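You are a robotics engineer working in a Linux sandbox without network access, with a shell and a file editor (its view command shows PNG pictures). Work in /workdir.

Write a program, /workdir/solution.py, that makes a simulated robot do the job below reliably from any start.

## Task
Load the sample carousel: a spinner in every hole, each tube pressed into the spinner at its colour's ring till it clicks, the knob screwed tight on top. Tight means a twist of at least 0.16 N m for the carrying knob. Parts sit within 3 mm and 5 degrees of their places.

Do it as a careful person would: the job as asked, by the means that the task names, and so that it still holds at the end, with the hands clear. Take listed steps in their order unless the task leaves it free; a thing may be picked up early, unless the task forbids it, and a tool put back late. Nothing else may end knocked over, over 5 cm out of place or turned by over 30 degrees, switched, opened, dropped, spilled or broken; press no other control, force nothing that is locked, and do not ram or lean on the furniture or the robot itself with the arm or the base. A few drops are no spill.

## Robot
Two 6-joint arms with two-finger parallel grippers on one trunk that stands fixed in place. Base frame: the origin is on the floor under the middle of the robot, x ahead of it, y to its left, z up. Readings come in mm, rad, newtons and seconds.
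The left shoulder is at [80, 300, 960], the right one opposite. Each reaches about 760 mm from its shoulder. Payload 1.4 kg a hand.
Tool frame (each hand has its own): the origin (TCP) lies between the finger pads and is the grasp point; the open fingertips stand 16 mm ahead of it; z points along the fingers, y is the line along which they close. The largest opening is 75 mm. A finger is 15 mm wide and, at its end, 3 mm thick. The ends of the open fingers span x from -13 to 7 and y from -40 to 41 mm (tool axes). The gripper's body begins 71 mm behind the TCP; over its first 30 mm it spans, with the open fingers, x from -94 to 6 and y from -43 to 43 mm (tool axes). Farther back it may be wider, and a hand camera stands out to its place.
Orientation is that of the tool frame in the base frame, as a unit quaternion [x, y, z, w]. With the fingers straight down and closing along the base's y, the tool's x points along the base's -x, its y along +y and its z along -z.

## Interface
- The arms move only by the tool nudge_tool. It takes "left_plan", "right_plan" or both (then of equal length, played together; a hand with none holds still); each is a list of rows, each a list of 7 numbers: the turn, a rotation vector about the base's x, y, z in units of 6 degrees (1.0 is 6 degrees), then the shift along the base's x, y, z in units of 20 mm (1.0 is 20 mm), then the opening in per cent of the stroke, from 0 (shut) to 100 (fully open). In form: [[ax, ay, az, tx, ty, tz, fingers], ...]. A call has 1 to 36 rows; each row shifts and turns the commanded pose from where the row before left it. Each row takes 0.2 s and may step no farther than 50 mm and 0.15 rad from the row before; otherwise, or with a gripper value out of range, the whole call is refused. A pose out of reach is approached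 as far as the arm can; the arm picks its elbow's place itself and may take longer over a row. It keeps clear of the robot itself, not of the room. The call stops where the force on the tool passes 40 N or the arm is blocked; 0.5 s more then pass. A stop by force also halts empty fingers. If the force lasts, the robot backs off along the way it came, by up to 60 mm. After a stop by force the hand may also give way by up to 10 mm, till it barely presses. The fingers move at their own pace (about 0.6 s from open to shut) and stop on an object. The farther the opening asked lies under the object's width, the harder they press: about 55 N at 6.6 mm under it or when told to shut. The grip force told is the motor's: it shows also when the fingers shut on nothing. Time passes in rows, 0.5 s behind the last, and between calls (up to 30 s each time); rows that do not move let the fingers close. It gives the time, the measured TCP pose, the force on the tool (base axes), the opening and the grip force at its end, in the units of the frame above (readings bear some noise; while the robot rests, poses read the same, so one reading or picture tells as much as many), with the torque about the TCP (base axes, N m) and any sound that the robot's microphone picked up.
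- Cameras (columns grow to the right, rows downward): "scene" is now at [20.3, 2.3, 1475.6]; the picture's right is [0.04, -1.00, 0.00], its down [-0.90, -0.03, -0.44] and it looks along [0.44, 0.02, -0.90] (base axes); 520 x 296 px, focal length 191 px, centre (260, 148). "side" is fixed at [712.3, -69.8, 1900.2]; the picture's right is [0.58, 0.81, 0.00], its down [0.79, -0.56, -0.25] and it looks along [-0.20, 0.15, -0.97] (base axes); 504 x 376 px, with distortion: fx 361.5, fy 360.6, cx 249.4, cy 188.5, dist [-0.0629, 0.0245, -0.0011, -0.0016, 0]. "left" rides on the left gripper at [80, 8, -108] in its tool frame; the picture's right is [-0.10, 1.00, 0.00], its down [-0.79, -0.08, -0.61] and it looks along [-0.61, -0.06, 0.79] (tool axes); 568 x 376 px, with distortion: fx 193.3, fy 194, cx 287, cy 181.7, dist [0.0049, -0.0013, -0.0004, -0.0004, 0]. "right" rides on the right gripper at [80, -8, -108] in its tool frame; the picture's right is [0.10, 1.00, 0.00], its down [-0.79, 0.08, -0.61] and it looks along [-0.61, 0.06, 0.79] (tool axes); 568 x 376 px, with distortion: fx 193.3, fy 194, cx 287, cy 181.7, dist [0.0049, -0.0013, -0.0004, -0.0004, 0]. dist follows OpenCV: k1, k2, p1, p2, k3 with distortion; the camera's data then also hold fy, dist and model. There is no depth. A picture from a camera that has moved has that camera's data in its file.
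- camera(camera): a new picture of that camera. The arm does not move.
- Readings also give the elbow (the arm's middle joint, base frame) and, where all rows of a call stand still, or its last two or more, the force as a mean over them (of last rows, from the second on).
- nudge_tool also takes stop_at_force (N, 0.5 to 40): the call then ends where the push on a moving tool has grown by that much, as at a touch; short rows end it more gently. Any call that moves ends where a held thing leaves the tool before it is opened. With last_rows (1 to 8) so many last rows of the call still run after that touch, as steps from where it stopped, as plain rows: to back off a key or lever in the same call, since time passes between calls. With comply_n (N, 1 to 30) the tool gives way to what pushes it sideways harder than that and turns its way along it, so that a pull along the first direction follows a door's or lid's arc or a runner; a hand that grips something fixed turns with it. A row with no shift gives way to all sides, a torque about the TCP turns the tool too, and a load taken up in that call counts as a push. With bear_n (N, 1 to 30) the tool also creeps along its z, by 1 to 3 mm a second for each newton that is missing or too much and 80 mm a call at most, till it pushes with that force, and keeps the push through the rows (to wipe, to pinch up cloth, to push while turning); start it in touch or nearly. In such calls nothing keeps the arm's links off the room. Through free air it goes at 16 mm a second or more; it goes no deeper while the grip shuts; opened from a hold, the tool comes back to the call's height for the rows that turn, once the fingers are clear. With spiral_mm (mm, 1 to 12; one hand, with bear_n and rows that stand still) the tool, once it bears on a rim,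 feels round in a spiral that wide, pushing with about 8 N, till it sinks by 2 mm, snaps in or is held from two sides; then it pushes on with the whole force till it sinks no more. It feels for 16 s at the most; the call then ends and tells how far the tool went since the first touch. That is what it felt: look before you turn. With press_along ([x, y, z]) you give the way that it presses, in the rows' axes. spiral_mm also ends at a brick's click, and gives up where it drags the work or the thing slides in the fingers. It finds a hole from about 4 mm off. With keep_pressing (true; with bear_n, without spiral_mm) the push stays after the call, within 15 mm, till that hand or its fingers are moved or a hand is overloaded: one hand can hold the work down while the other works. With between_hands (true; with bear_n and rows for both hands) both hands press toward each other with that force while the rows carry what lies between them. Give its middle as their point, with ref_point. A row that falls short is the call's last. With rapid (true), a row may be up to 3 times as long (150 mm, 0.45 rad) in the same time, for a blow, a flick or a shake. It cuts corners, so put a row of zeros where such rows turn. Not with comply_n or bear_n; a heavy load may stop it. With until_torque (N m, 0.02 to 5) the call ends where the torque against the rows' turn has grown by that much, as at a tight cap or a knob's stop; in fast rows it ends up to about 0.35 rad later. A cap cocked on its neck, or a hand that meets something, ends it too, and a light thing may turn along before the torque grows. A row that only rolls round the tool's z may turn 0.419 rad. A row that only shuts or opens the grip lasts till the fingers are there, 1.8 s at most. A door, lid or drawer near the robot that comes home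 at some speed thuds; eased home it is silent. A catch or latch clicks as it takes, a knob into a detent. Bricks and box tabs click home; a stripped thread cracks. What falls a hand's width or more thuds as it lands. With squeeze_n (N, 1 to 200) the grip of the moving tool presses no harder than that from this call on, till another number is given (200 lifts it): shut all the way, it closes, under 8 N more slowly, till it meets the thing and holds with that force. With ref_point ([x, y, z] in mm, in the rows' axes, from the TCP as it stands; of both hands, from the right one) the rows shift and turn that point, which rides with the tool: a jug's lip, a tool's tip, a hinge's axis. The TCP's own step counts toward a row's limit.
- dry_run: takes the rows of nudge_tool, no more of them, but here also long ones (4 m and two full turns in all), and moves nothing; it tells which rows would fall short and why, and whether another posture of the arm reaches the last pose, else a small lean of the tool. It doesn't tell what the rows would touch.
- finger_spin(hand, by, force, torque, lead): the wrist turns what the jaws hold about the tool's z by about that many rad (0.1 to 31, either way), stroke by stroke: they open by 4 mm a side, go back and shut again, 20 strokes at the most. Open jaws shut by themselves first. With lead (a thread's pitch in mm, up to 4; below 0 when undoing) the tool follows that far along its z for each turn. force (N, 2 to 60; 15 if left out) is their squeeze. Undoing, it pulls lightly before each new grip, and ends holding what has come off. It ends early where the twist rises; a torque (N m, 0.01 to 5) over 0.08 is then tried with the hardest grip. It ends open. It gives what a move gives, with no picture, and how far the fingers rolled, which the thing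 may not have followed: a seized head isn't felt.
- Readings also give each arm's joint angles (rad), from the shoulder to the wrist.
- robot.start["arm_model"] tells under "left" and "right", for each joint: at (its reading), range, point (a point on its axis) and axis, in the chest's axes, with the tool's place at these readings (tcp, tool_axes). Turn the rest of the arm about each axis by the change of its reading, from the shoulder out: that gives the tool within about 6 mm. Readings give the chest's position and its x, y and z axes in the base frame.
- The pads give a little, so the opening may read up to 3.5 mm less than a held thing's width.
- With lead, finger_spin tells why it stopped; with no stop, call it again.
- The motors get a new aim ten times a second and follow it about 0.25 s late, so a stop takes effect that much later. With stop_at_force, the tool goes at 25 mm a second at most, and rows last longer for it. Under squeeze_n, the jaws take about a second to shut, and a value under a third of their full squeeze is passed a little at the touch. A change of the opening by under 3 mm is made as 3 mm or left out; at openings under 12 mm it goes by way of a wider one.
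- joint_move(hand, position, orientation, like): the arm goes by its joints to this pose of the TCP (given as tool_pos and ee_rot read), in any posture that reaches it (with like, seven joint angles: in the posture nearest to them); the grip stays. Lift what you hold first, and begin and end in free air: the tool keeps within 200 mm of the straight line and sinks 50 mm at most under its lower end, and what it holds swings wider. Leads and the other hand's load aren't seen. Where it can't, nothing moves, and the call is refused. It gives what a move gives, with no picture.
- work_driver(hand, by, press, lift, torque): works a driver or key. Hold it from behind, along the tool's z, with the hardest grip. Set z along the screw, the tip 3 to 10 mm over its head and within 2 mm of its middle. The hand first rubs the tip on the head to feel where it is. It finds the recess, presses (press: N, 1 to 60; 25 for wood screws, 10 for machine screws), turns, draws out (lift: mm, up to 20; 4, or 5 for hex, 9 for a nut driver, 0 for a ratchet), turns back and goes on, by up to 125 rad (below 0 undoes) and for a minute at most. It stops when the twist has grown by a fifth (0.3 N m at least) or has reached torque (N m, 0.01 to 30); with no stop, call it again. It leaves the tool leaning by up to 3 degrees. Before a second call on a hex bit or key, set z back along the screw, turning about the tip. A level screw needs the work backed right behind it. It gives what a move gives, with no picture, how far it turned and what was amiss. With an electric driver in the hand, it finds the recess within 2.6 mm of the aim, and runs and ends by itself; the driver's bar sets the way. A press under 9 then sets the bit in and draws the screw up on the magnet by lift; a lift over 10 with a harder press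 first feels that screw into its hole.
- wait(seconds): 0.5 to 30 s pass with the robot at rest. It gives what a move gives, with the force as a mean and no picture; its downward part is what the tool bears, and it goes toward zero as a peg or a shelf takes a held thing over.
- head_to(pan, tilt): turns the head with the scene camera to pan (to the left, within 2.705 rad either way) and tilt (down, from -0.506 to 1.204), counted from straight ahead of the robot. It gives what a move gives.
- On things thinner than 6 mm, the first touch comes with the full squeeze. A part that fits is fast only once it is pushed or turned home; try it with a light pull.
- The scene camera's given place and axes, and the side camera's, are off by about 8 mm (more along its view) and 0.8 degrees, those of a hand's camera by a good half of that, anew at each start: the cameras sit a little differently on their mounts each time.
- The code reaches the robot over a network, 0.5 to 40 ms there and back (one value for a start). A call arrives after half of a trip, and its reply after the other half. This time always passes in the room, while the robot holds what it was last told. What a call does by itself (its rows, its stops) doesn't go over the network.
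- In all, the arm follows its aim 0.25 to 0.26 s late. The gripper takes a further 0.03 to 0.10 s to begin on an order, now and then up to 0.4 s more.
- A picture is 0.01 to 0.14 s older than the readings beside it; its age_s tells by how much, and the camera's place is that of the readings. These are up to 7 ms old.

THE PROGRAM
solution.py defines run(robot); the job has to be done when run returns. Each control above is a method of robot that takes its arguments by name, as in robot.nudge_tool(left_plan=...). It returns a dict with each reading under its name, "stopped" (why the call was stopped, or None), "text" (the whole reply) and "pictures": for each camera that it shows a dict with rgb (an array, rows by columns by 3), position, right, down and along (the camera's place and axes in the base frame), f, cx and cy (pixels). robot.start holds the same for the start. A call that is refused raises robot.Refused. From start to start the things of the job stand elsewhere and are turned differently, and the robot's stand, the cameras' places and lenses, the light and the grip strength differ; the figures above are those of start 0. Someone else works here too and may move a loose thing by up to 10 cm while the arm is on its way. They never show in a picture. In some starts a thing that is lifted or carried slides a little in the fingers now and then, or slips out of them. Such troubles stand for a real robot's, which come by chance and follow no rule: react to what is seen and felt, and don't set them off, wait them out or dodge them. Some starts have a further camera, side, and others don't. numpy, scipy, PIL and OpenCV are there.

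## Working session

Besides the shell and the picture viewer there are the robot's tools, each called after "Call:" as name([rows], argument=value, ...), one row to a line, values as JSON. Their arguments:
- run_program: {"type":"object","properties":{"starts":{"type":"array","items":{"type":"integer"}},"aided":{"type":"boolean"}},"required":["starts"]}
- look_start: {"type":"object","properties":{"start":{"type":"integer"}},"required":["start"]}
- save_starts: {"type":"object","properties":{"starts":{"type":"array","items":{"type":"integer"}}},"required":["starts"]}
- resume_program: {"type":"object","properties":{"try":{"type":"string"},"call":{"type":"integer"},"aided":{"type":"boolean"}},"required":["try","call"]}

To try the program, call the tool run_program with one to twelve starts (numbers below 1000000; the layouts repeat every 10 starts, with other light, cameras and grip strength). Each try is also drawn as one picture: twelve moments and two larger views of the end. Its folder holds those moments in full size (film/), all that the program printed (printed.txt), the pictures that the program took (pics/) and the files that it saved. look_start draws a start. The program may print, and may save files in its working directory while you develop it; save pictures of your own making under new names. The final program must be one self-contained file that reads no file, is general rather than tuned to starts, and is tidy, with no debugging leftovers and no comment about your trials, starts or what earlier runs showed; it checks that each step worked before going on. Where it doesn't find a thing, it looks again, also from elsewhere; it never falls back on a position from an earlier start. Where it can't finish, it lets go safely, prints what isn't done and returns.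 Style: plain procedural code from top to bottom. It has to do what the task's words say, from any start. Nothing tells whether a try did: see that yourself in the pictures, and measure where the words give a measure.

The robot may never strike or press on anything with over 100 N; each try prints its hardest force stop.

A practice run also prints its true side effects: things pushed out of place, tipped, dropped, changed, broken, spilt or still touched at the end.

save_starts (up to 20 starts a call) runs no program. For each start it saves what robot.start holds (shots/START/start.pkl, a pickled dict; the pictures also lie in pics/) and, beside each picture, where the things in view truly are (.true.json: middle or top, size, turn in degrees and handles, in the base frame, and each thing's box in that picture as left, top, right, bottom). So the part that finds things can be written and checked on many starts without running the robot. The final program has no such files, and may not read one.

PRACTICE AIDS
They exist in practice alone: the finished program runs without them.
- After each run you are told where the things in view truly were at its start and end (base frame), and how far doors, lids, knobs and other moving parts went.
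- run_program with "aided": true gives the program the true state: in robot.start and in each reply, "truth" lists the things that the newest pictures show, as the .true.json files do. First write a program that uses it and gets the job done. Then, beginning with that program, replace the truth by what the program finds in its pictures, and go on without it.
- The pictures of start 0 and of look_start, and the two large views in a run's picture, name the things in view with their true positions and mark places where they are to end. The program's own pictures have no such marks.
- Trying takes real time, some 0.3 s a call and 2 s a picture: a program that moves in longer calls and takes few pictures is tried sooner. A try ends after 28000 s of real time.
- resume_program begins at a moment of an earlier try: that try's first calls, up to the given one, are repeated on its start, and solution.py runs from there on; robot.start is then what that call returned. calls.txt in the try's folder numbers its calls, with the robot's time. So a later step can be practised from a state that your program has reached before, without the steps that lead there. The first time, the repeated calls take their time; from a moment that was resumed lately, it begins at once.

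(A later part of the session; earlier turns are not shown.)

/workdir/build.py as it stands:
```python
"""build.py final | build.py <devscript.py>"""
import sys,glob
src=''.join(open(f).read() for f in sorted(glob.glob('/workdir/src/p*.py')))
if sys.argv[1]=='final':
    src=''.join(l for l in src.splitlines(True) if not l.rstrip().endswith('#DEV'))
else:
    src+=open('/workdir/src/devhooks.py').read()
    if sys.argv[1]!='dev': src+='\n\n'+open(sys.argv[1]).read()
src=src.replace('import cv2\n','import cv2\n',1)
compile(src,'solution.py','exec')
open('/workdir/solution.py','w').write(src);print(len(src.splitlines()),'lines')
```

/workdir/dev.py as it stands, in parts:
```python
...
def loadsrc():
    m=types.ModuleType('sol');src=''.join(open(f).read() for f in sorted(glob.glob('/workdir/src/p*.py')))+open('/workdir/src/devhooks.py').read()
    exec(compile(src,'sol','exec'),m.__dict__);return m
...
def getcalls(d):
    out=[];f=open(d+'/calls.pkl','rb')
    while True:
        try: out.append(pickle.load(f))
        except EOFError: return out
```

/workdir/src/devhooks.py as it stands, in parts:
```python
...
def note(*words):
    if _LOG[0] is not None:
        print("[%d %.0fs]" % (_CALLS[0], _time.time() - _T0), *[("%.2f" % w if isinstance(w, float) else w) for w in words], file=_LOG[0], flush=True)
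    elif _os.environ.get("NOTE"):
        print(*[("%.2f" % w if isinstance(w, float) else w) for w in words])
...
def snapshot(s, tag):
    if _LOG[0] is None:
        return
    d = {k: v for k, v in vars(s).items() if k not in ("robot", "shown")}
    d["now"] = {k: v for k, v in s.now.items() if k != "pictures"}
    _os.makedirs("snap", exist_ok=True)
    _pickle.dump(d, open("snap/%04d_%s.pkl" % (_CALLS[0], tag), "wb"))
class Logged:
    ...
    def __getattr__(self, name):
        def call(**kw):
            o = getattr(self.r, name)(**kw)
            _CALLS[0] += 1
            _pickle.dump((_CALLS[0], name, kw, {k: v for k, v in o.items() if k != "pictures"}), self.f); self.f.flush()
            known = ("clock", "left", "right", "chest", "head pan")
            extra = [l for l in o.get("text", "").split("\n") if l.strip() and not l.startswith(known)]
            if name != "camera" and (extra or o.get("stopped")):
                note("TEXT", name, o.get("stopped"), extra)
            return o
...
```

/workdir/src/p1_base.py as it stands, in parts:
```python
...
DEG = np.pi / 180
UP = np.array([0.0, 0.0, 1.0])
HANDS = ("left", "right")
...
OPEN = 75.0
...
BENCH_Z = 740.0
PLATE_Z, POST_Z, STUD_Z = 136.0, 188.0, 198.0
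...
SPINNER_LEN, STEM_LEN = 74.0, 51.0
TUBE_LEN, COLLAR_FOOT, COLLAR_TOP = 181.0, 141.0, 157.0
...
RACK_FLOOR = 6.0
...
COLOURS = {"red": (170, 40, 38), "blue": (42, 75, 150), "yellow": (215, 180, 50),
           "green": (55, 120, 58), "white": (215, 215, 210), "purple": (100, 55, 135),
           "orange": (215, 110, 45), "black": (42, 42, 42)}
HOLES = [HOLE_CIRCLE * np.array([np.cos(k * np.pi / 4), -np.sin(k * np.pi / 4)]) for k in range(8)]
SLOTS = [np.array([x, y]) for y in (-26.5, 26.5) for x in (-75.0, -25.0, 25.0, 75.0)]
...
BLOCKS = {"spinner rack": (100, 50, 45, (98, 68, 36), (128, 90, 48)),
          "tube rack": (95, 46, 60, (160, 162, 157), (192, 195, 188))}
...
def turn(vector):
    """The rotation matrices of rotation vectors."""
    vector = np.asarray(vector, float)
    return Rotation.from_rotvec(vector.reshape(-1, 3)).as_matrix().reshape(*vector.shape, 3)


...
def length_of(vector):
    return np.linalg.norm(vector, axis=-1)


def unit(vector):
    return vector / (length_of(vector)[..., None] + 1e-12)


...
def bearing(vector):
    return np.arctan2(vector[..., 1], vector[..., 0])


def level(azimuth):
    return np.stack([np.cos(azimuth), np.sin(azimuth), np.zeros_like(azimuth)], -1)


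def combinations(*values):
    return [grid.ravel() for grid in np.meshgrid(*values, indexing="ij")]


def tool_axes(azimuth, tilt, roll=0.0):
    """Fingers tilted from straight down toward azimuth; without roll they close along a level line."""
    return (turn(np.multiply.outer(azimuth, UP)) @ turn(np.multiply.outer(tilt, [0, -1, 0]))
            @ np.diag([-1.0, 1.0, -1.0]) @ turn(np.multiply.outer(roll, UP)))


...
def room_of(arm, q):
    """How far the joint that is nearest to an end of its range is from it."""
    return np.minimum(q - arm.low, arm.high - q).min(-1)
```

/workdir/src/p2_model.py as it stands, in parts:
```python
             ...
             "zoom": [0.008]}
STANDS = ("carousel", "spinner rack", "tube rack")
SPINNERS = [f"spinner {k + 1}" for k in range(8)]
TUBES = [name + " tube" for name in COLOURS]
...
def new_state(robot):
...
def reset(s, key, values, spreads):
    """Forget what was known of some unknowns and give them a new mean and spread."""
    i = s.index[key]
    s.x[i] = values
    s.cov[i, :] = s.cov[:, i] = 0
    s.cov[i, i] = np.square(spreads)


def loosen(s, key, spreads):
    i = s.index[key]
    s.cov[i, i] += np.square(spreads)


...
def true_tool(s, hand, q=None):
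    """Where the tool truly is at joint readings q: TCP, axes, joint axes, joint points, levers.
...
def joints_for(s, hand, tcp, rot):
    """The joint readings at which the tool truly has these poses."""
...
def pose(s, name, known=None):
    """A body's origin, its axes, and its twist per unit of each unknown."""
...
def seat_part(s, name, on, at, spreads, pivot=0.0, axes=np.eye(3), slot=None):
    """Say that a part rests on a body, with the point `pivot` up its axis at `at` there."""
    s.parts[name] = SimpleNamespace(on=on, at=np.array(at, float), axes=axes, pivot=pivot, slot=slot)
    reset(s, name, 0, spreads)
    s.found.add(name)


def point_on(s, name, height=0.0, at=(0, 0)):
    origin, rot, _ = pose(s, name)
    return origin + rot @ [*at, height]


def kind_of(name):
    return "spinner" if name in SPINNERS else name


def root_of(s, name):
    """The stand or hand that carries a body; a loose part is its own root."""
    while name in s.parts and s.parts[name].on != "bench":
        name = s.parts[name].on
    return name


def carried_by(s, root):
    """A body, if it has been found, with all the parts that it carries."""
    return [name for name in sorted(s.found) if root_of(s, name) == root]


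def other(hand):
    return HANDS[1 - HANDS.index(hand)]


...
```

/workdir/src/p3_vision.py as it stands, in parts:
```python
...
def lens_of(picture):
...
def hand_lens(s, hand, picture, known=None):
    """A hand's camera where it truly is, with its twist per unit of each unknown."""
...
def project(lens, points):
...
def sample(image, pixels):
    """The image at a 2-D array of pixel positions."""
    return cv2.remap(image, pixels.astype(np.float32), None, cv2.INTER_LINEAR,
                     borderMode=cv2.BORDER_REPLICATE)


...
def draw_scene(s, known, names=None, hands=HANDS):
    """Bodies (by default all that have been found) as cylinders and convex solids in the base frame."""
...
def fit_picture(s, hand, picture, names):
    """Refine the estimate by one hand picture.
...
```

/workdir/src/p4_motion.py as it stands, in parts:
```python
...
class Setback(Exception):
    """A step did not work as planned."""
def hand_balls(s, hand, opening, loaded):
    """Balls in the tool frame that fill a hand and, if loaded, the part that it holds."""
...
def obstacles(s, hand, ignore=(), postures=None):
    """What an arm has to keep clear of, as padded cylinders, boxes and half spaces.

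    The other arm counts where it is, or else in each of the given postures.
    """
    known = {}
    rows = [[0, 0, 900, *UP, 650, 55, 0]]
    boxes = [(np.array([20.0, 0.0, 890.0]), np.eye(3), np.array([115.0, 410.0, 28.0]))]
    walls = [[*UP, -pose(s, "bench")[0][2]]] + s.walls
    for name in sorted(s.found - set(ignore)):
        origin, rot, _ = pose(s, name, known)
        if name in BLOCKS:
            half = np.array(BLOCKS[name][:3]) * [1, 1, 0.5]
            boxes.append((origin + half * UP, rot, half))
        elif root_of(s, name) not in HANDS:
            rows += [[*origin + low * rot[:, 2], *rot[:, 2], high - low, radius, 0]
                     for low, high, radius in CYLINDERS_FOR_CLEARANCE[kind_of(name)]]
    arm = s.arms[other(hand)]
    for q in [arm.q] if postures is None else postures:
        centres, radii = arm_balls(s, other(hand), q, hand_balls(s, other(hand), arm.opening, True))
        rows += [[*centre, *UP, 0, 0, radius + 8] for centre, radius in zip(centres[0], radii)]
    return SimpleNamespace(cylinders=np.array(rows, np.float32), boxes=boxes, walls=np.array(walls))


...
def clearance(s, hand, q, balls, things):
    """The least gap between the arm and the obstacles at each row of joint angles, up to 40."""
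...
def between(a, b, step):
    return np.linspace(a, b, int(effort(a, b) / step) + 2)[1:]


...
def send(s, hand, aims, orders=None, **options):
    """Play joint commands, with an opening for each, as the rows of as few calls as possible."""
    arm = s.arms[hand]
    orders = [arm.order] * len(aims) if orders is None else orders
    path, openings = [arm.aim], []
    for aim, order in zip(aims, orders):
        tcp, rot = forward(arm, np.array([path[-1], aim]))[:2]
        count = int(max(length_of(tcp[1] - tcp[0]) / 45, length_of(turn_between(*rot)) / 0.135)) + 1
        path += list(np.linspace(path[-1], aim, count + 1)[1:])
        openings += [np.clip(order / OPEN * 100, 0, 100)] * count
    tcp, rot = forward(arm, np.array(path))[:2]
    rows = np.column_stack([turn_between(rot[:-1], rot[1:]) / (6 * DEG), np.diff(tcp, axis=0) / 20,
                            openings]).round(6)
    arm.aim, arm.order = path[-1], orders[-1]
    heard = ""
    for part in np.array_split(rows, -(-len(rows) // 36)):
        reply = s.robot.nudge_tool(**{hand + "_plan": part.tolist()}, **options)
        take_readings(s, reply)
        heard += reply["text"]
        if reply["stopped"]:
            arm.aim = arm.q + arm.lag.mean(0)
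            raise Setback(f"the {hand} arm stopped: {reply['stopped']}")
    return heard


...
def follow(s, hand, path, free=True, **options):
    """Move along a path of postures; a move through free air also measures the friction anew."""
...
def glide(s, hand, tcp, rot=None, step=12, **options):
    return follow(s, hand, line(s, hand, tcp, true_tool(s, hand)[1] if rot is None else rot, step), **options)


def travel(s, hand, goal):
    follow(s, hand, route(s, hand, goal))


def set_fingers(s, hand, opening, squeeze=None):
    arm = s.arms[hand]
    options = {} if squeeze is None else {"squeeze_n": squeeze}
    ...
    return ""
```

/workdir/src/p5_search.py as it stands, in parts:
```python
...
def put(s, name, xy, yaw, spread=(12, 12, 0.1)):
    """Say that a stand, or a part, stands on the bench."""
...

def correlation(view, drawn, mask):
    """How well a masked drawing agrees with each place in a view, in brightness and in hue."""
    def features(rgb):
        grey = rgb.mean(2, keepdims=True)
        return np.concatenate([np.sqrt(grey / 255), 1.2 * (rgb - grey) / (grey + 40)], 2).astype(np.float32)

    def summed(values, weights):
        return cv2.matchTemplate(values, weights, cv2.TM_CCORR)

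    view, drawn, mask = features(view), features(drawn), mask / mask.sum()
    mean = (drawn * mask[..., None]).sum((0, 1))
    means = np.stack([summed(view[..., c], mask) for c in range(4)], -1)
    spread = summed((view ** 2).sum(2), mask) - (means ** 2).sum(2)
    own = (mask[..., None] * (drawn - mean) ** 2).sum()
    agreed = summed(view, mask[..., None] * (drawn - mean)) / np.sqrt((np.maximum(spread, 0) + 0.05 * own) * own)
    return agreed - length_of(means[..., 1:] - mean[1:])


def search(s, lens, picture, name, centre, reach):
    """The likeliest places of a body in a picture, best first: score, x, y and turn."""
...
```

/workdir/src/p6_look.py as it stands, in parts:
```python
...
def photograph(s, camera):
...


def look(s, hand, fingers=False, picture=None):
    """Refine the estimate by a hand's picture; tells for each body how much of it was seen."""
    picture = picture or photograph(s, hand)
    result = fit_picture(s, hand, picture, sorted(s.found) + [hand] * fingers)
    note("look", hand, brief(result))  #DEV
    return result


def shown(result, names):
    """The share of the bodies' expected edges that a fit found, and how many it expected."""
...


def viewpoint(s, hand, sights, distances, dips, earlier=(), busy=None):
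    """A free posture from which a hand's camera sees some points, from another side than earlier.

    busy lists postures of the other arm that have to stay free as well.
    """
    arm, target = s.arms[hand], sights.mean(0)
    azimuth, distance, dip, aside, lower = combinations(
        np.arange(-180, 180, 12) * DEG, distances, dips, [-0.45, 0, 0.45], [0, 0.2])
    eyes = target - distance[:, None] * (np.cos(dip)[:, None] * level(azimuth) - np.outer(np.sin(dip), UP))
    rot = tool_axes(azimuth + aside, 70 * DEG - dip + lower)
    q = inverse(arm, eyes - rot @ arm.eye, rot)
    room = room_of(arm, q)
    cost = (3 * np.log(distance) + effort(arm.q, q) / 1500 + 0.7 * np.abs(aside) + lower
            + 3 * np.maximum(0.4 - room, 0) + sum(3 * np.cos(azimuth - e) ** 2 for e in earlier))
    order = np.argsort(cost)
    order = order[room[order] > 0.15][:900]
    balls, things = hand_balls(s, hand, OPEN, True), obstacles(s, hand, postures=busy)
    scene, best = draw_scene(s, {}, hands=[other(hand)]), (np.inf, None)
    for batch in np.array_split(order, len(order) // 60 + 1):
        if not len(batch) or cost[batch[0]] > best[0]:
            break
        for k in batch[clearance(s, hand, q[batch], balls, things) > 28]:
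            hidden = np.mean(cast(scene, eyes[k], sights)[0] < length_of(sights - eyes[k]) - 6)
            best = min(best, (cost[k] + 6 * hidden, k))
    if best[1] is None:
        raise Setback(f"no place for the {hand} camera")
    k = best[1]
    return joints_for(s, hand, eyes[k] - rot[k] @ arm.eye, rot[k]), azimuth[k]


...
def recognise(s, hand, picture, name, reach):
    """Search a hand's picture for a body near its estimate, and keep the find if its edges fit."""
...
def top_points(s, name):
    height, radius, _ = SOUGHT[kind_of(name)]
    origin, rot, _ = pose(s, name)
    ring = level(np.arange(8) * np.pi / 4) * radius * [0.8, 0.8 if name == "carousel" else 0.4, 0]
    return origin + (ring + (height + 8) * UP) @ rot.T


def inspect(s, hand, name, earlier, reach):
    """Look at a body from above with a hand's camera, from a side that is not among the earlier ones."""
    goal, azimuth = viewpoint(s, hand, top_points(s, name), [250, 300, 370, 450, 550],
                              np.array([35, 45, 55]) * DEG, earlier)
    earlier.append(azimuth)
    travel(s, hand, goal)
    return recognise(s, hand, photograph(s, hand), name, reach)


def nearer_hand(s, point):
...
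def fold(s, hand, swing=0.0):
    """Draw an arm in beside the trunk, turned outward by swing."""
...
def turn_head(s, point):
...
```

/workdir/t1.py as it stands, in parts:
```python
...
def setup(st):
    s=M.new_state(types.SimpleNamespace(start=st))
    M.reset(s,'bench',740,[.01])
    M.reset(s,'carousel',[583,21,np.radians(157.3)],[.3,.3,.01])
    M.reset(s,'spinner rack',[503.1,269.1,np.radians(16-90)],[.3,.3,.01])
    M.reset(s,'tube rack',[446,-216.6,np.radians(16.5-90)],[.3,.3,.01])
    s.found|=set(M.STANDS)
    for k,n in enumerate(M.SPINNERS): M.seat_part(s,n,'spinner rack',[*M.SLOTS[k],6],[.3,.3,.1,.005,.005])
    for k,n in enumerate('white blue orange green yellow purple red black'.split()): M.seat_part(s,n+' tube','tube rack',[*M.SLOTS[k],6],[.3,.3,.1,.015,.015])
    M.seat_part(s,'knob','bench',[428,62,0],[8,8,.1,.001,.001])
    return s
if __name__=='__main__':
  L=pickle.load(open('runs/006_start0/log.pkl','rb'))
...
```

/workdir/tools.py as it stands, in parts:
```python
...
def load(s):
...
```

```bash
cd /workdir; python - <<'E'
p=open('/workdir/src/p4_motion.py').read()
p=p.replace('''    rows = [[0, 0, 900, *UP, 650, 55, 0]]
''','''    rows = [[0, 0, 900, *UP, 650, 55, 0], [*s.arms[hand].points[0] + [10, 0, 0], *UP, 50, 25, 35]]
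''')
p=p.replace('''            half = np.array(BLOCKS[name][:3]) * [1, 1, 0.5]
''','''            half = np.array(BLOCKS[name][:3]) * [1, 1, 0.5]
            if name == "tube rack" and not s.parts.keys() & TUBES:
                half[2] = (RACK_FLOOR + TUBE_LEN) / 2
''')
p=p.replace('''        if reply["stopped"]:
            arm.aim = arm.q + arm.lag.mean(0)
            raise Setback(f"the {hand} arm stopped: {reply['stopped']}")
''','''        if reply["stopped"] or "out of reach" in reply["text"]:
            arm.aim = arm.q + arm.lag.mean(0) + arm.way * np.diff(arm.lag, axis=0)[0] / 2
            raise Setback(f"the {hand} arm stopped: {reply['stopped'] or 'out of reach'}")
''')
open('/workdir/src/p4_motion.py','w').write(p)
p=open('/workdir/src/devhooks.py').read()
p=p.replace('if l.strip() and not l.startswith(known)]','if l.strip() and not l.startswith(known)]').replace('known = ("clock", "left", "right", "chest", "head pan")','known = ("clock", "left_", "right_", "left joints", "right joints", "chest", "head pan")')
open('/workdir/src/devhooks.py','w').write(p)
p=open('/workdir/src/p5_search.py').read()
p=p.replace('''    def features(rgb):
        grey = rgb.mean(2, keepdims=True)
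        return np.concatenate([np.sqrt(grey / 255), 1.2 * (rgb - grey) / (grey + 40)], 2).astype(np.float32)

''','')
p=p.replace('''def correlation(''','''def features(rgb):
    """Colours as brightness and hue."""
    grey = rgb.mean(-1, keepdims=True)
    return np.concatenate([np.sqrt(grey / 255), 1.2 * (rgb - grey) / (grey + 40)], -1).astype(np.float32)


def correlation(''')
open('/workdir/src/p5_search.py','w').write(p)
p=open('/workdir/src/p6_look.py').read()
p=p.replace('''    """Look at a body from above with a hand's camera, from a side that is not among the earlier ones."""
    goal, azimuth = viewpoint(s, hand, top_points(s, name), [250, 300, 370, 450, 550],
                              np.array([35, 45, 55]) * DEG, earlier)
    earlier.append(azimuth)
    travel(s, hand, goal)
    return recognise(s, hand, photograph(s, hand), name, reach)
''','''    """Look at a body from above, from a side not among the earlier ones; gives the picture if it is there."""
    goal, azimuth = viewpoint(s, hand, top_points(s, name), [260, 310, 370, 450, 550],
                              np.array([25, 35, 45]) * DEG, earlier)
    earlier.append(azimuth)
    travel(s, hand, goal)
    picture = photograph(s, hand)
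    return picture if recognise(s, hand, picture, name, reach) else None
''')
p+='''

# ---------------------------------------------------------------- the survey

FAIR_SCORE = {"carousel": 0.55, "spinner rack": 0.6, "tube rack": 0.47, "knob": 0.7}


def overview(s, names):
    """Places where the head camera sees each of these bodies, with the arms folded out of its way."""
    places = {name: [] for name in names}
    middle = s.middle
    for swing in (0.0, 0.9, 1.7, -0.7):
        for hand in HANDS:
            fold(s, hand, swing)
        turn_head(s, middle)
        picture = photograph(s, "scene")
        for name in names:
            places[name] += search(s, lens_of(picture), picture, name, middle, 500)
            places[name].sort(reverse=True)
            note("overview", name, np.array(places[name][:2]).ravel())  #DEV
        if all(found and found[0][0] > FAIR_SCORE[kind_of(name)] for name, found in places.items()):
            break
    return places


def confirm(s, name, places):
    """Check the places of a body with a hand's camera till it is found; gives two views of it."""
    for _, x, y, yaw in places[:3]:
        put(s, name, [x, y], yaw)
        hand, earlier, views = nearer_hand(s, point_on(s, name)), [], []
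        for _ in range(3):
            picture = inspect(s, hand, name, earlier, 90)
            if picture:
                views.append((picture, hand_lens(s, hand, picture), pose(s, name)[:2]))
            if len(views) == 2:
                return views
    raise Setback(f"the {name} was not found")


def sort_tubes(s, views):
    """Tell by their collars' colours which tube stands in which slot of the rack."""
    misfit = np.zeros((8, 8))
    wanted = features(np.array(list(COLOURS.values()), float))
    near = np.column_stack(combinations([-3, 0, 3], [-3, 0, 3], [RACK_FLOOR + COLLAR_FOOT + 8]))
    slots = np.column_stack([SLOTS, np.zeros(8)])[:, None]
    for picture, lens, (origin, rot) in views:
        image = cv2.GaussianBlur(picture["rgb"].astype(np.float32), (0, 0), 0.8)
        top = sample(image, project(lens, origin + (slots * 0.7 + BLOCKS["tube rack"][2] * UP) @ rot.T))
        balance = BLOCKS["tube rack"][4] / np.median(top, (0, 1))
        collars = features(sample(image, project(lens, origin + (slots + near) @ rot.T)) * balance)
        misfit += length_of(collars[:, :, None] - wanted).min(1)
    for slot, colour in zip(*linear_sum_assignment(misfit)):
        seat_part(s, TUBES[colour], "tube rack", [*SLOTS[slot], RACK_FLOOR + 30],
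                  [0.4, 0.4, 0.1, 0.016, 0.016], pivot=30)
        note("slot", slot, TUBES[colour], misfit[slot, colour], np.sort(misfit[slot])[:2])  #DEV


def survey(s):
    """Find the carousel, the racks with their parts, and the knob."""
    for hand, arm in s.arms.items():
        follow(s, hand, between(arm.q, arm.q - [0, 0.4, 0, 0, 0, 0], 25))
        look(s, hand, fingers=True)
    for name, slot in zip(SPINNERS, SLOTS):
        seat_part(s, name, "spinner rack", [*slot, RACK_FLOOR + 20], [0.4, 0.4, 0.1, 0.01, 0.01], pivot=20)
    s.middle = 540 * level(np.array(s.now["head pan, tilt"][0])) + BENCH_Z * UP
    places = overview(s, STANDS + ("knob",))
    for name, found in places.items():
        if not found:
            raise Setback(f"the {name} was not found")
        put(s, name, found[0][1:3], found[0][3])
    s.middle = point_on(s, "carousel")
    back = unit(np.cross(point_on(s, "spinner rack") - point_on(s, "tube rack"), UP))
    back *= np.sign(back @ s.middle)
    s.walls.append([*-back, back @ s.middle + 150])
    for hand in HANDS:
        look(s, hand, fingers=True, names=[])
    sort_tubes(s, confirm(s, "tube rack", places["tube rack"]))
    look(s, nearer_hand(s, point_on(s, "tube rack")))
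    for name in ("spinner rack", "knob", "carousel"):
        confirm(s, name, places[name])
    hand = other(nearer_hand(s, s.middle))
    fold(s, other(hand))
    inspect(s, hand, "carousel", [], 90)
    fold(s, hand)
'''
p=p.replace('''def look(s, hand, fingers=False, picture=None):
    """Refine the estimate by a hand's picture; tells for each body how much of it was seen."""
    picture = picture or photograph(s, hand)
    result = fit_picture(s, hand, picture, sorted(s.found) + [hand] * fingers)
''','''def look(s, hand, names=None, picture=None):
    """Refine the estimate by a hand's picture; tells for each body how much of it was seen."""
    picture = picture or photograph(s, hand)
    result = fit_picture(s, hand, picture, sorted(s.found) if names is None else names)
''').replace("look(s, hand, fingers=True, names=[])","look(s, hand, [hand])").replace("look(s, hand, fingers=True)","look(s, hand, [hand])")
open('/workdir/src/p6_look.py','w').write(p)
p=open('/workdir/src/p4_motion.py').read()
p=p.replace("for name in sorted(s.found - set(ignore)):\n        origin, rot, _ = pose(s, name, known)\n","for name in sorted(bodies(s) - set(ignore)):\n        origin, rot, _ = pose(s, name, known)\n")
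open('/workdir/src/p4_motion.py','w').write(p)
p=open('/workdir/src/p2_model.py').read()
p=p.replace('''def carried_by(s, root):
    """A body, if it has been found, with all the parts that it carries."""
    return [name for name in sorted(s.found) if root_of(s, name) == root]
''','''def bodies(s):
    """The stands that have been found, and the parts whose places are known."""
    return s.found | {name for name in s.parts if root_of(s, name) in (*s.found, *HANDS, *s.parts)}


def carried_by(s, root):
    """A body, if it has been found, with all the parts that it carries."""
    return [name for name in sorted(bodies(s)) if root_of(s, name) == root]
''').replace('''    reset(s, name, 0, spreads)
    s.found.add(name)
''','''    reset(s, name, 0, spreads)
''')
open('/workdir/src/p2_model.py','w').write(p)
for f in ('p3_vision','p6_look'):
    p=open(f'/workdir/src/{f}.py').read().replace("sorted(s.found)","sorted(bodies(s))");open(f'/workdir/src/{f}.py','w').write(p)
E
cat > src/p7_handle.py <<'E'


# ---------------------------------------------------------------- planning a transfer

TILTS = np.arange(33, 91, 3) * DEG
ASIDES = np.arange(-70, 71, 7) * DEG
APPROACH, HOVER = 45.0, 22.0
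# For each sort of part: the height on it at which it is gripped, its width there, the opening
# round it, the squeeze, and how far it is lifted to come clear of its rack.
GRIPS = {"spinner": SimpleNamespace(height=66.0, width=25.0, opening=42.0, squeeze=25, lift=62.0),
         "tube": SimpleNamespace(height=151.0, width=12.0, opening=32.0, squeeze=25, lift=78.0),
         "knob": SimpleNamespace(height=24.0, width=35.0, opening=54.0, squeeze=25, lift=50.0)}


def grip_of(name):
    return GRIPS["tube" if name in TUBES else kind_of(name)]


def place_for(s, name, hole):
    """Where a part goes: the body that takes it, the height of the mouth there, and how deep it sinks."""
    if name in SPINNERS:
        return SimpleNamespace(on="carousel", at=HOLES[hole], mouth=PLATE_Z, depth=STEM_LEN, hole=hole)
    if name in TUBES:
        return SimpleNamespace(on=spinner_at(s, hole), at=(0, 0), mouth=SPINNER_LEN, depth=COLLAR_FOOT, hole=hole)
    return SimpleNamespace(on="carousel", at=(0, 0), mouth=STUD_Z, depth=STUD_Z - POST_Z, hole=None)


def spinner_at(s, hole):
    for name in SPINNERS:
        if name in s.parts and s.parts[name].on == "carousel" and s.parts[name].slot == hole:
            return name
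    return None


def mouth_of(s, place):
    return point_on(s, place.on, place.mouth, place.at)


def stances(s, hand, point):
    """The tool's axes for each tilt and each direction from which a hand may come at a point."""
    tilt, aside = combinations(TILTS, ASIDES)
    return tool_axes(bearing(point - s.arms[hand].points[0]) + aside, tilt)


def strain(s, hand, tcp, rot, balls, things, wanted=None):
    """A cost for each pose that grows near the joints' limits and near obstacles."""
    q = joints_for(s, hand, np.broadcast_to(tcp, (len(rot), 3)), rot)
    room, cost = room_of(s.arms[hand], q), np.full(len(rot), np.inf)
    ok = (room > 0.04) & (True if wanted is None else wanted)
    if ok.any():
        gap = clearance(s, hand, q[ok], balls, things)
        cost[ok] = (np.maximum(1 - room[ok] / 0.35, 0) ** 2 + 4 * np.maximum(1 - gap / 12, 0) ** 2
                    + np.where(gap < 2, np.inf, 0) + 0.25 * (q[ok, 4] - np.pi / 2) ** 2)
    return cost


def plan_transfer(s, hand, name, place):
    """The best way for a hand to take an upright part to its place, tilted alike at both ends."""
    grip = grip_of(name)
    things = obstacles(s, hand, [name], postures=[])
    balls = hand_balls(s, hand, grip.opening, False)
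    source, mouth = point_on(s, name, grip.height), mouth_of(s, place)
    takes, puts = stances(s, hand, source), stances(s, hand, mouth)
    take = strain(s, hand, source, takes, balls, things)
    for tcp in (source - APPROACH * takes[:, :, 2], source + grip.lift * UP):
        take += 0.5 * strain(s, hand, tcp, takes, balls, things, np.isfinite(take))
    hover = strain(s, hand, mouth + (grip.height + HOVER) * UP, puts, balls, things)
    balls = hand_balls(s, hand, grip.width + 14, False)
    depths = np.linspace(min(place.depth, 0.25 * place.depth + 4), place.depth - 2, 7)
    lowered = [hover]
    for depth in depths:
        lowered.append(strain(s, hand, mouth + (grip.height - depth) * UP, puts, balls, things,
                              np.isfinite(lowered[-1])))
    lowered = hover + np.array(lowered[1:]) + 0.025 * (place.depth - depths)[:, None]
    take, put_cost = (c.reshape(len(TILTS), -1) for c in (take, lowered.min(0)))
    total = take.min(1) + put_cost.min(1) + 0.5 * (TILTS - 50 * DEG) ** 2
    t = np.argmin(total)
    a, b = t * len(ASIDES) + take[t].argmin(), t * len(ASIDES) + put_cost[t].argmin()
    return SimpleNamespace(hand=hand, cost=total[t], take=takes[a], put=puts[b], tilt=TILTS[t],
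                           depth=depths[lowered[:, b].argmin()])


def best_transfer(s, name, place):
    first = nearer_hand(s, point_on(s, name))
    plan = plan_transfer(s, first, name, place)
    if plan.cost > 6:
        plan = min(plan, plan_transfer(s, other(first), name, place), key=lambda p: p.cost)
    return plan


# ---------------------------------------------------------------- taking a part

def make_way(s, hand, postures):
    """Fold the other arm if it stands near where this one is going."""
    balls = hand_balls(s, other(hand), OPEN, True)
    things = obstacles(s, other(hand), bodies(s), postures)
    things.boxes, things.walls = [], things.walls[:1]
    if clearance(s, other(hand), s.arms[other(hand)].q, balls, things)[0] < 30:
        fold(s, other(hand))


def hold(s, hand, name, height):
    """Say that a part, where it is now, lies between a hand's pads."""
    tcp, rot = true_tool(s, hand)[:2]
    origin, axes, _ = pose(s, name)
    axis = unit(axes[:, 2] @ rot * [1, 0, 1])
    seat_part(s, name, hand, (origin + height * axes[:, 2] - tcp) @ rot * [1, 0, 1], [0.8, 0.3, 0.6, 0.01, 0.015],
              pivot=height, axes=np.column_stack([np.cross([0, 1, 0], axis), [0, 1, 0], axis]))


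def holds(s, hand, name):
    return -5 < s.arms[hand].opening - grip_of(name).width < 3


def take(s, name, plan):
    hand, grip, rot = plan.hand, grip_of(name), plan.take
    before = lambda: point_on(s, name, grip.height) - APPROACH * rot[:, 2]
    goal = joints_for(s, hand, before(), rot)
    make_way(s, hand, [goal])
    set_fingers(s, hand, grip.opening)
    travel(s, hand, goal)
    share, count = shown(look(s, hand), [name])
    if share < 0.45 or count < 10:
        raise Setback(f"the {name} is not where it was")
    if length_of(np.cross(before() - true_tool(s, hand)[0], rot[:, 2])) > 4:
        glide(s, hand, before(), rot)
    glide(s, hand, point_on(s, name, grip.height), rot)
    look(s, hand)
    for _ in range(3):
        miss = point_on(s, name, grip.height) - true_tool(s, hand)[0]
        note("take miss", miss @ rot)  #DEV
        if length_of(miss) < 2:
            break
        glide(s, hand, point_on(s, name, grip.height), rot)
    set_fingers(s, hand, 0, grip.squeeze)
    note("gripped", s.arms[hand].opening, s.now[hand + "_grip_force"])  #DEV
    if not holds(s, hand, name):
        raise Setback(f"the {name} is not between the fingers")
    hold(s, hand, name, grip.height)
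    glide(s, hand, true_tool(s, hand)[0] + grip.lift * UP, step=8, free=False)
    look(s, hand)
    note("in hand", s.x[s.index[name]] / [1, 1, 1, DEG, DEG])  #DEV


# ---------------------------------------------------------------- setting a part in

def upright_at(s, hand, name, foot, rot):
    """The tool's pose, near the axes rot, that stands the part it holds upright on a point."""
    tcp, axes = true_tool(s, hand)[:2]
    origin, part_axes, _ = pose(s, name)
    rot = turn(np.cross(rot @ (part_axes[:, 2] @ axes), UP)) @ rot
    return foot + rot @ ((tcp - origin) @ axes), rot


def entry_miss(s, hand, name, mouth):
    """By how much a held part's foot would miss a mouth if the shoulder alone lowered it.

    Also gives how each joint moves that landing point, and the shoulder's turn per mm down.
    """
    axes, points = true_tool(s, hand)[2:4]
    foot = point_on(s, name)
    moves = np.cross(axes, foot - points)
    slide = moves[1] / moves[1, 2]
    return (foot - slide * (foot - mouth)[2] - mouth)[:2], (moves - np.outer(moves[:, 2], slide))[:, :2], -1 / moves[1, 2]


def steer(s, hand, name, place, tolerance):
    """Bring a held part's foot over its mouth by the wrist alone, which moves most finely."""
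    for attempt in range(6):
        miss, moves, _ = entry_miss(s, hand, name, mouth_of(s, place))
        note("steer miss", miss, "gap", (point_on(s, name) - mouth_of(s, place))[2])  #DEV
        if length_of(miss) < tolerance:
            break
        change = np.linalg.solve(moves[3:5].T, -miss)
        change *= np.abs(change) * length_of(moves[3:5]) > 0.5 * tolerance
        follow(s, hand, [s.arms[hand].q + [0, 0, 0, *change, 0]])
    return attempt


def lower_by_shoulder(s, hand, name, mouth, depth):
    per_mm = entry_miss(s, hand, name, mouth)[2]
    q, drop = s.arms[hand].q, (point_on(s, name) - mouth)[2] + depth
    follow(s, hand, between(q, q + [0, per_mm * drop, 0, 0, 0, 0], 3), free=False)


def watch(s, hand, name, place, plan, earlier):
    """Set the other hand's camera where it sees the mouth and the foot of the part that goes in."""
    mouth = mouth_of(s, place)
    busy = [joints_for(s, hand, *upright_at(s, hand, name, mouth + rise * UP, plan.put))
            for rise in (HOVER + 20, -plan.depth)]
    sights = mouth + np.outer([2, 10, 22, 36], UP)
    goal, azimuth = viewpoint(s, other(hand), sights, [170, 200, 240, 290, 350, 430, 520],
                              np.array([12, 22, 34]) * DEG, earlier, busy, [name])
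    earlier.append(azimuth)
    travel(s, other(hand), goal)


def set_in(s, name, place, plan):
    hand, watcher = plan.hand, other(plan.hand)
    over = lambda rise: upright_at(s, hand, name, mouth_of(s, place) + rise * UP, plan.put)
    earlier = [bearing(plan.put[:, 2])]
    watch(s, hand, name, place, plan, earlier)
    look(s, watcher)
    travel(s, hand, joints_for(s, hand, *over(HOVER)))
    loosen(s, name, [1, 0.1, 1, 0.003, 0.02])
    look(s, hand)
    look(s, watcher)
    note("in hand", s.x[s.index[name]] / [1, 1, 1, DEG, DEG])  #DEV
    glide(s, hand, *over(9))
    for _ in range(4):
        look(s, hand)
        look(s, watcher)
        if steer(s, hand, name, place, 0.8) == 0:
            break
    lower_by_shoulder(s, hand, name, mouth_of(s, place), 6)
    look(s, watcher)
    note("entered", point_on(s, name) - mouth_of(s, place), s.now[hand + "_ft_force"])  #DEV
    glide(s, hand, *over(-plan.depth), step=5, free=False)
    look(s, watcher)
    note("lowered", point_on(s, name) - mouth_of(s, place), "of", plan.depth, s.now[hand + "_ft_force"])  #DEV
    set_fingers(s, hand, grip_of(name).width + 14)
    seat_part(s, name, place.on, [*place.at, place.mouth], [0.4, 0.4, 3, 0.02, 0.02], pivot=place.depth, slot=place.hole)
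    glide(s, hand, true_tool(s, hand)[0] + (plan.depth + 15) * UP)
    look(s, watcher)
    look(s, hand)
    note("seated", s.x[s.index[name]] / [1, 1, 1, DEG, DEG])  #DEV
E
python - <<'E'
p=open('/workdir/src/p6_look.py').read()
p=p.replace("def viewpoint(s, hand, sights, distances, dips, earlier=(), busy=None):","def viewpoint(s, hand, sights, distances, dips, earlier=(), busy=None, ignore=()):")
p=p.replace("draw_scene(s, {}, hands=[other(hand)]), (np.inf, None)","draw_scene(s, {}, sorted(bodies(s) - set(ignore)), [other(hand)]), (np.inf, None)")
open('/workdir/src/p6_look.py','w').write(p)
E
cat > x2.py <<'E'
def run(robot):
    s = new_state(Logged(robot))
    try:
        survey(s)
        snapshot(s, "surveyed")
        while True:
            left = [n for n in SPINNERS if s.parts[n].on != "carousel"]
            if not left: break
            base = s.arms["left"].points[0]
            name = min(left, key=lambda n: length_of(point_on(s, n) - base))
            hole = max((h for h in range(8) if not spinner_at(s, h)), key=lambda h: length_of(point_on(s, "carousel", 0, HOLES[h]) - base))
            place = place_for(s, name, hole)
            plan = best_transfer(s, name, place)
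            note("PLAN", name, hole, plan.hand, plan.cost, "tilt", plan.tilt / DEG, "depth", plan.depth)
            take(s, name, plan)
            set_in(s, name, place, plan)
            snapshot(s, "done")
        for h in HANDS: fold(s, h)
        snapshot(s, "spinners")
    except Setback as e:
        print("SETBACK", e); note(_tb.format_exc())
E
python build.py x2.py
cat > t5.py <<'E'
from dev import *
M=loadsrc()
TR={0:((583,21,157),(503,269,106),(446,-217,107)),1:((629,33,159),(544,279,99),(470,-234,81)),2:((611,26,159),(446,291,111),(493,-218,84)),3:((571,79,153),(461,318,51),(491,-178,84)),4:((616,48,155),(509,321,111),(488,-251,100)),6:((628,22,162),(482,320,111),(519,-218,84)),7:((589,31,159),(461,300,84),(473,-250,125)),8:((584,59,156),(485,288,100),(433,-212,122)),9:((364,433,200),(200,642,121),(462,172,112))}
def mk(k):
    st=load(k);s=M.new_state(types.SimpleNamespace(start=st))
    for n,(x,y,a) in zip(M.STANDS,TR[k]): M.put(s,n,[x,y],np.radians(a))
    for i,n in enumerate(M.SPINNERS): M.seat_part(s,n,'spinner rack',[*M.SLOTS[i],6],[.3,.3,.1,.005,.005])
    for i,n in enumerate('white blue orange green yellow purple red black'.split()): M.seat_part(s,n+' tube','tube rack',[*-M.SLOTS[i],6],[.3,.3,.1,.015,.015])
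    return s
if __name__=='__main__':
 for k in (0,1,6,9):
    s=mk(k);base=s.arms['left'].points[0];out=[];t=time.time()
    for _ in range(8):
        left=[n for n in M.SPINNERS if s.parts[n].on!='carousel']
        name=min(left,key=lambda n:M.length_of(M.point_on(s,n)-base))
        hole=max((h for h in range(8) if not M.spinner_at(s,h)),key=lambda h:M.length_of(M.point_on(s,'carousel',0,M.HOLES[h])-base))
        pl=M.place_for(s,name,hole);p=M.best_transfer(s,name,pl)
        out.append('%s>%d %s c%.1f t%.0f d%.0f'%(name[-1],hole,p.hand[0],p.cost,p.tilt/M.DEG,p.depth))
        M.seat_part(s,name,pl.on,[*pl.at,pl.mouth],[.4,.4,3,.02,.02],pivot=pl.depth,slot=hole)
    print(k,' | '.join(out),'%.1fs'%(time.time()-t));out=[]
    for c in 'green white yellow blue purple orange red black'.split():
        name=c+' tube';hole=list(M.COLOURS).index(c);pl=M.place_for(s,name,hole);p=M.best_transfer(s,name,pl)
        out.append('%s %s c%.1f t%.0f d%.0f'%(c,p.hand[0],p.cost,p.tilt/M.DEG,p.depth))
        M.seat_part(s,name,pl.on,[*pl.at,pl.mouth],[.4,.4,3,.02,.02],pivot=pl.depth,slot=hole)
    print(k,' | '.join(out),'%.1fs'%(time.time()-t))
E
python t5.py
```

```text
1495 lines
0 8>4 l c0.8 t57 d22 | 7>5 l c0.9 t66 d44 | 6>3 l c0.7 t60 d38 | 4>6 l c0.3 t69 d44 | 5>2 l c0.3 t69 d44 | 3>7 l c0.4 t69 d44 | 2>1 l c0.4 t48 d38 | 1>0 l c0.3 t69 d44 2.4s
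0 green r c2.1 t72 d72 | white r c0.9 t69 d122 | yellow r c1.7 t72 d89 | blue r c0.5 t63 d122 | purple r c0.5 t57 d122 | orange r c0.5 t51 d122 | red r c0.5 t51 d122 | black r c0.5 t51 d122 4.1s
1 8>4 l c3.1 t63 d17 | 7>5 l c1.3 t60 d17 | 6>3 l c0.7 t69 d44 | 5>6 l c0.3 t69 d44 | 4>2 l c0.3 t69 d44 | 3>7 l c0.3 t69 d44 | 2>1 l c0.4 t69 d44 | 1>0 l c0.3 t69 d44 1.6s
1 green r c3.8 t84 d39 | white r c1.8 t87 d122 | yellow r c2.9 t81 d56 | blue r c0.6 t72 d122 | purple r c0.7 t66 d122 | orange r c0.5 t57 d122 | red r c0.5 t60 d122 | black r c0.5 t54 d122 3.4s
6 8>4 l cinf t33 d17 | 7>5 l c1.9 t60 d17 | 6>3 l c0.8 t69 d44 | 5>6 l c0.3 t69 d44 | 4>2 l c0.3 t69 d44 | 3>7 l c0.4 t69 d44 | 2>1 l c0.4 t42 d38 | 1>0 l c0.3 t69 d44 2.3s
6 green r c3.3 t84 d39 | white r c1.9 t81 d72 | yellow r c2.6 t81 d56 | blue r c0.5 t69 d122 | purple r c0.7 t66 d122 | orange r c0.5 t57 d122 | red r c0.5 t57 d122 | black r c0.5 t54 d122 4.3s
9 5>4 l c0.4 t42 d38 | 6>3 l c0.4 t36 d38 | 1>5 l c0.4 t36 d38 | 7>2 l c0.4 t45 d38 | 2>6 l c0.4 t45 d38 | 8>1 l c0.3 t48 d38 | 3>7 l c0.3 t48 d38 | 4>0 l c0.3 t45 d38 2.1s
9 green l c0.5 t33 d122 | white l c0.5 t51 d122 | yellow l c0.5 t51 d122 | blue l c0.5 t51 d122 | purple l c0.5 t51 d122 | orange l c0.5 t51 d122 | red l c0.5 t48 d122 | black l c0.5 t51 d122 4.1s
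```

```bash
cd /workdir; wc -l src/*.py
```

```text
   38 src/devhooks.py
  217 src/p1_base.py
  177 src/p2_model.py
  321 src/p3_vision.py
  210 src/p4_motion.py
   79 src/p5_search.py
  204 src/p6_look.py
  226 src/p7_handle.py
 1472 total
```

Call:
run_program(starts=[0,9])

```text
start 0: the program ran to its end; ended at 44 s after 20 calls; force stops 0; side effects: none; picture: runs/008_start0/film.png
truly, at the start (base frame, mm): sample carousel middle [583.0, 21.0, 839.0], turned -91.0 degrees; carousel spinner middle [498.0, 190.0, 783.0], turned 16.0 degrees; carousel spinner middle [484.0, 238.0, 783.0], turned 41.0 degrees; carousel spinner middle [470.0, 286.0, 783.0], turned 66.0 degrees; carousel spinner middle [457.0, 334.0, 783.0], turned 91.0 degrees; carousel spinner middle [549.0, 204.0, 783.0], turned 116.0 degrees; carousel spinner middle [536.0, 252.0, 783.0], turned 141.0 degrees; carousel spinner middle [522.0, 300.0, 783.0], turned 166.0 degrees; carousel spinner middle [509.0, 349.0, 783.0], turned -169.0 degrees; red-capped tube middle [479.0, -233.0, 836.0], turned 17.0 degrees; blue-capped tube middle [414.0, -200.0, 836.0], turned 17.0 degrees; yellow-capped tube middle [451.0, -137.0, 836.0], turned 17.0 degrees; green-capped tube middle [441.0, -296.0, 836.0], turned 17.0 degrees; white-capped tube middle [400.0, -153.0, 836.0], turned 17.0 degrees; purple-capped tube middle [464.0, -185.0, 836.0], turned 17.0 degrees; orange-capped tube middle [427.0, -248.0, 836.0], turned 17.0 degrees
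truly, at the end (base frame, mm): sample carousel middle [583.0, 21.0, 839.0], turned -91.0 degrees; carousel spinner middle [498.0, 190.0, 783.0], turned 16.0 degrees; carousel spinner middle [484.0, 238.0, 783.0], turned 41.0 degrees; carousel spinner middle [470.0, 286.0, 783.0], turned 66.0 degrees; carousel spinner middle [457.0, 334.0, 783.0], turned 91.0 degrees; carousel spinner middle [549.0, 204.0, 783.0], turned 116.0 degrees; carousel spinner middle [536.0, 252.0, 783.0], turned 141.0 degrees; carousel spinner middle [522.0, 300.0, 783.0], turned 166.0 degrees; carousel spinner middle [509.0, 349.0, 783.0], turned -169.0 degrees; red-capped tube middle [479.0, -233.0, 836.0], turned 17.0 degrees; blue-capped tube middle [414.0, -200.0, 836.0], turned 17.0 degrees; yellow-capped tube middle [451.0, -137.0, 836.0], turned 17.0 degrees; green-capped tube middle [441.0, -296.0, 836.0], turned 17.0 degrees; white-capped tube middle [400.0, -153.0, 836.0], turned 17.0 degrees; purple-capped tube middle [464.0, -185.0, 836.0], turned 17.0 degrees; orange-capped tube middle [427.0, -248.0, 836.0], turned 17.0 degrees
SETBACK the left arm stopped: out of reach

start 9: the program ran to its end; ended at 550 s after 304 calls; force stops 0; side effects: none; picture: runs/008_start9/film.png
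truly, at the start (base frame, mm): sample carousel middle [364.0, 433.0, 839.0], turned -48.0 degrees; carousel spinner middle [216.0, 563.0, 783.0], turned 31.0 degrees; carousel spinner middle [190.0, 606.0, 783.0], turned 56.0 degrees; carousel spinner middle [164.0, 649.0, 783.0], turned 81.0 degrees; carousel spinner middle [138.0, 692.0, 783.0], turned 106.0 degrees; carousel spinner middle [262.0, 591.0, 783.0], turned 131.0 degrees; carousel spinner middle [236.0, 634.0, 783.0], turned 156.0 degrees; carousel spinner middle [211.0, 677.0, 783.0], turned -179.0 degrees; carousel spinner middle [185.0, 720.0, 783.0], turned -154.0 degrees; red-capped tube middle [496.0, 159.0, 836.0], turned 22.0 degrees; blue-capped tube middle [429.0, 184.0, 836.0], turned 22.0 degrees; yellow-capped tube middle [460.0, 251.0, 836.0], turned 22.0 degrees; green-capped tube middle [465.0, 92.0, 836.0], turned 22.0 degrees; white-capped tube middle [410.0, 231.0, 836.0], turned 22.0 degrees; purple-capped tube middle [477.0, 205.0, 836.0], turned 22.0 degrees; orange-capped tube middle [446.0, 138.0, 836.0], turned 22.0 degrees
truly, at the end (base frame, mm): sample carousel middle [364.0, 433.0, 839.0], turned -48.0 degrees; carousel spinner middle [432.0, 458.0, 861.0], turned -25.0 degrees; carousel spinner middle [394.0, 498.0, 861.0], turned 31.0 degrees; carousel spinner middle [339.0, 501.0, 861.0], turned 22.0 degrees; carousel spinner middle [299.0, 463.0, 861.0], turned 61.0 degrees; carousel spinner middle [429.0, 402.0, 861.0], turned 99.0 degrees; carousel spinner middle [389.0, 365.0, 861.0], turned 97.0 degrees; carousel spinner middle [334.0, 368.0, 861.0], turned 118.0 degrees; carousel spinner middle [296.0, 408.0, 861.0], turned 164.0 degrees; red-capped tube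 middle [496.0, 159.0, 836.0], turned 22.0 degrees; blue-capped tube middle [429.0, 184.0, 836.0], turned 22.0 degrees; yellow-capped tube middle [460.0, 251.0, 836.0], turned 22.0 degrees; green-capped tube middle [465.0, 92.0, 836.0], turned 22.0 degrees; white-capped tube middle [410.0, 231.0, 836.0], turned 22.0 degrees; purple-capped tube middle [477.0, 205.0, 836.0], turned 22.0 degrees; orange-capped tube middle [446.0, 138.0, 836.0], turned 22.0 degrees
```

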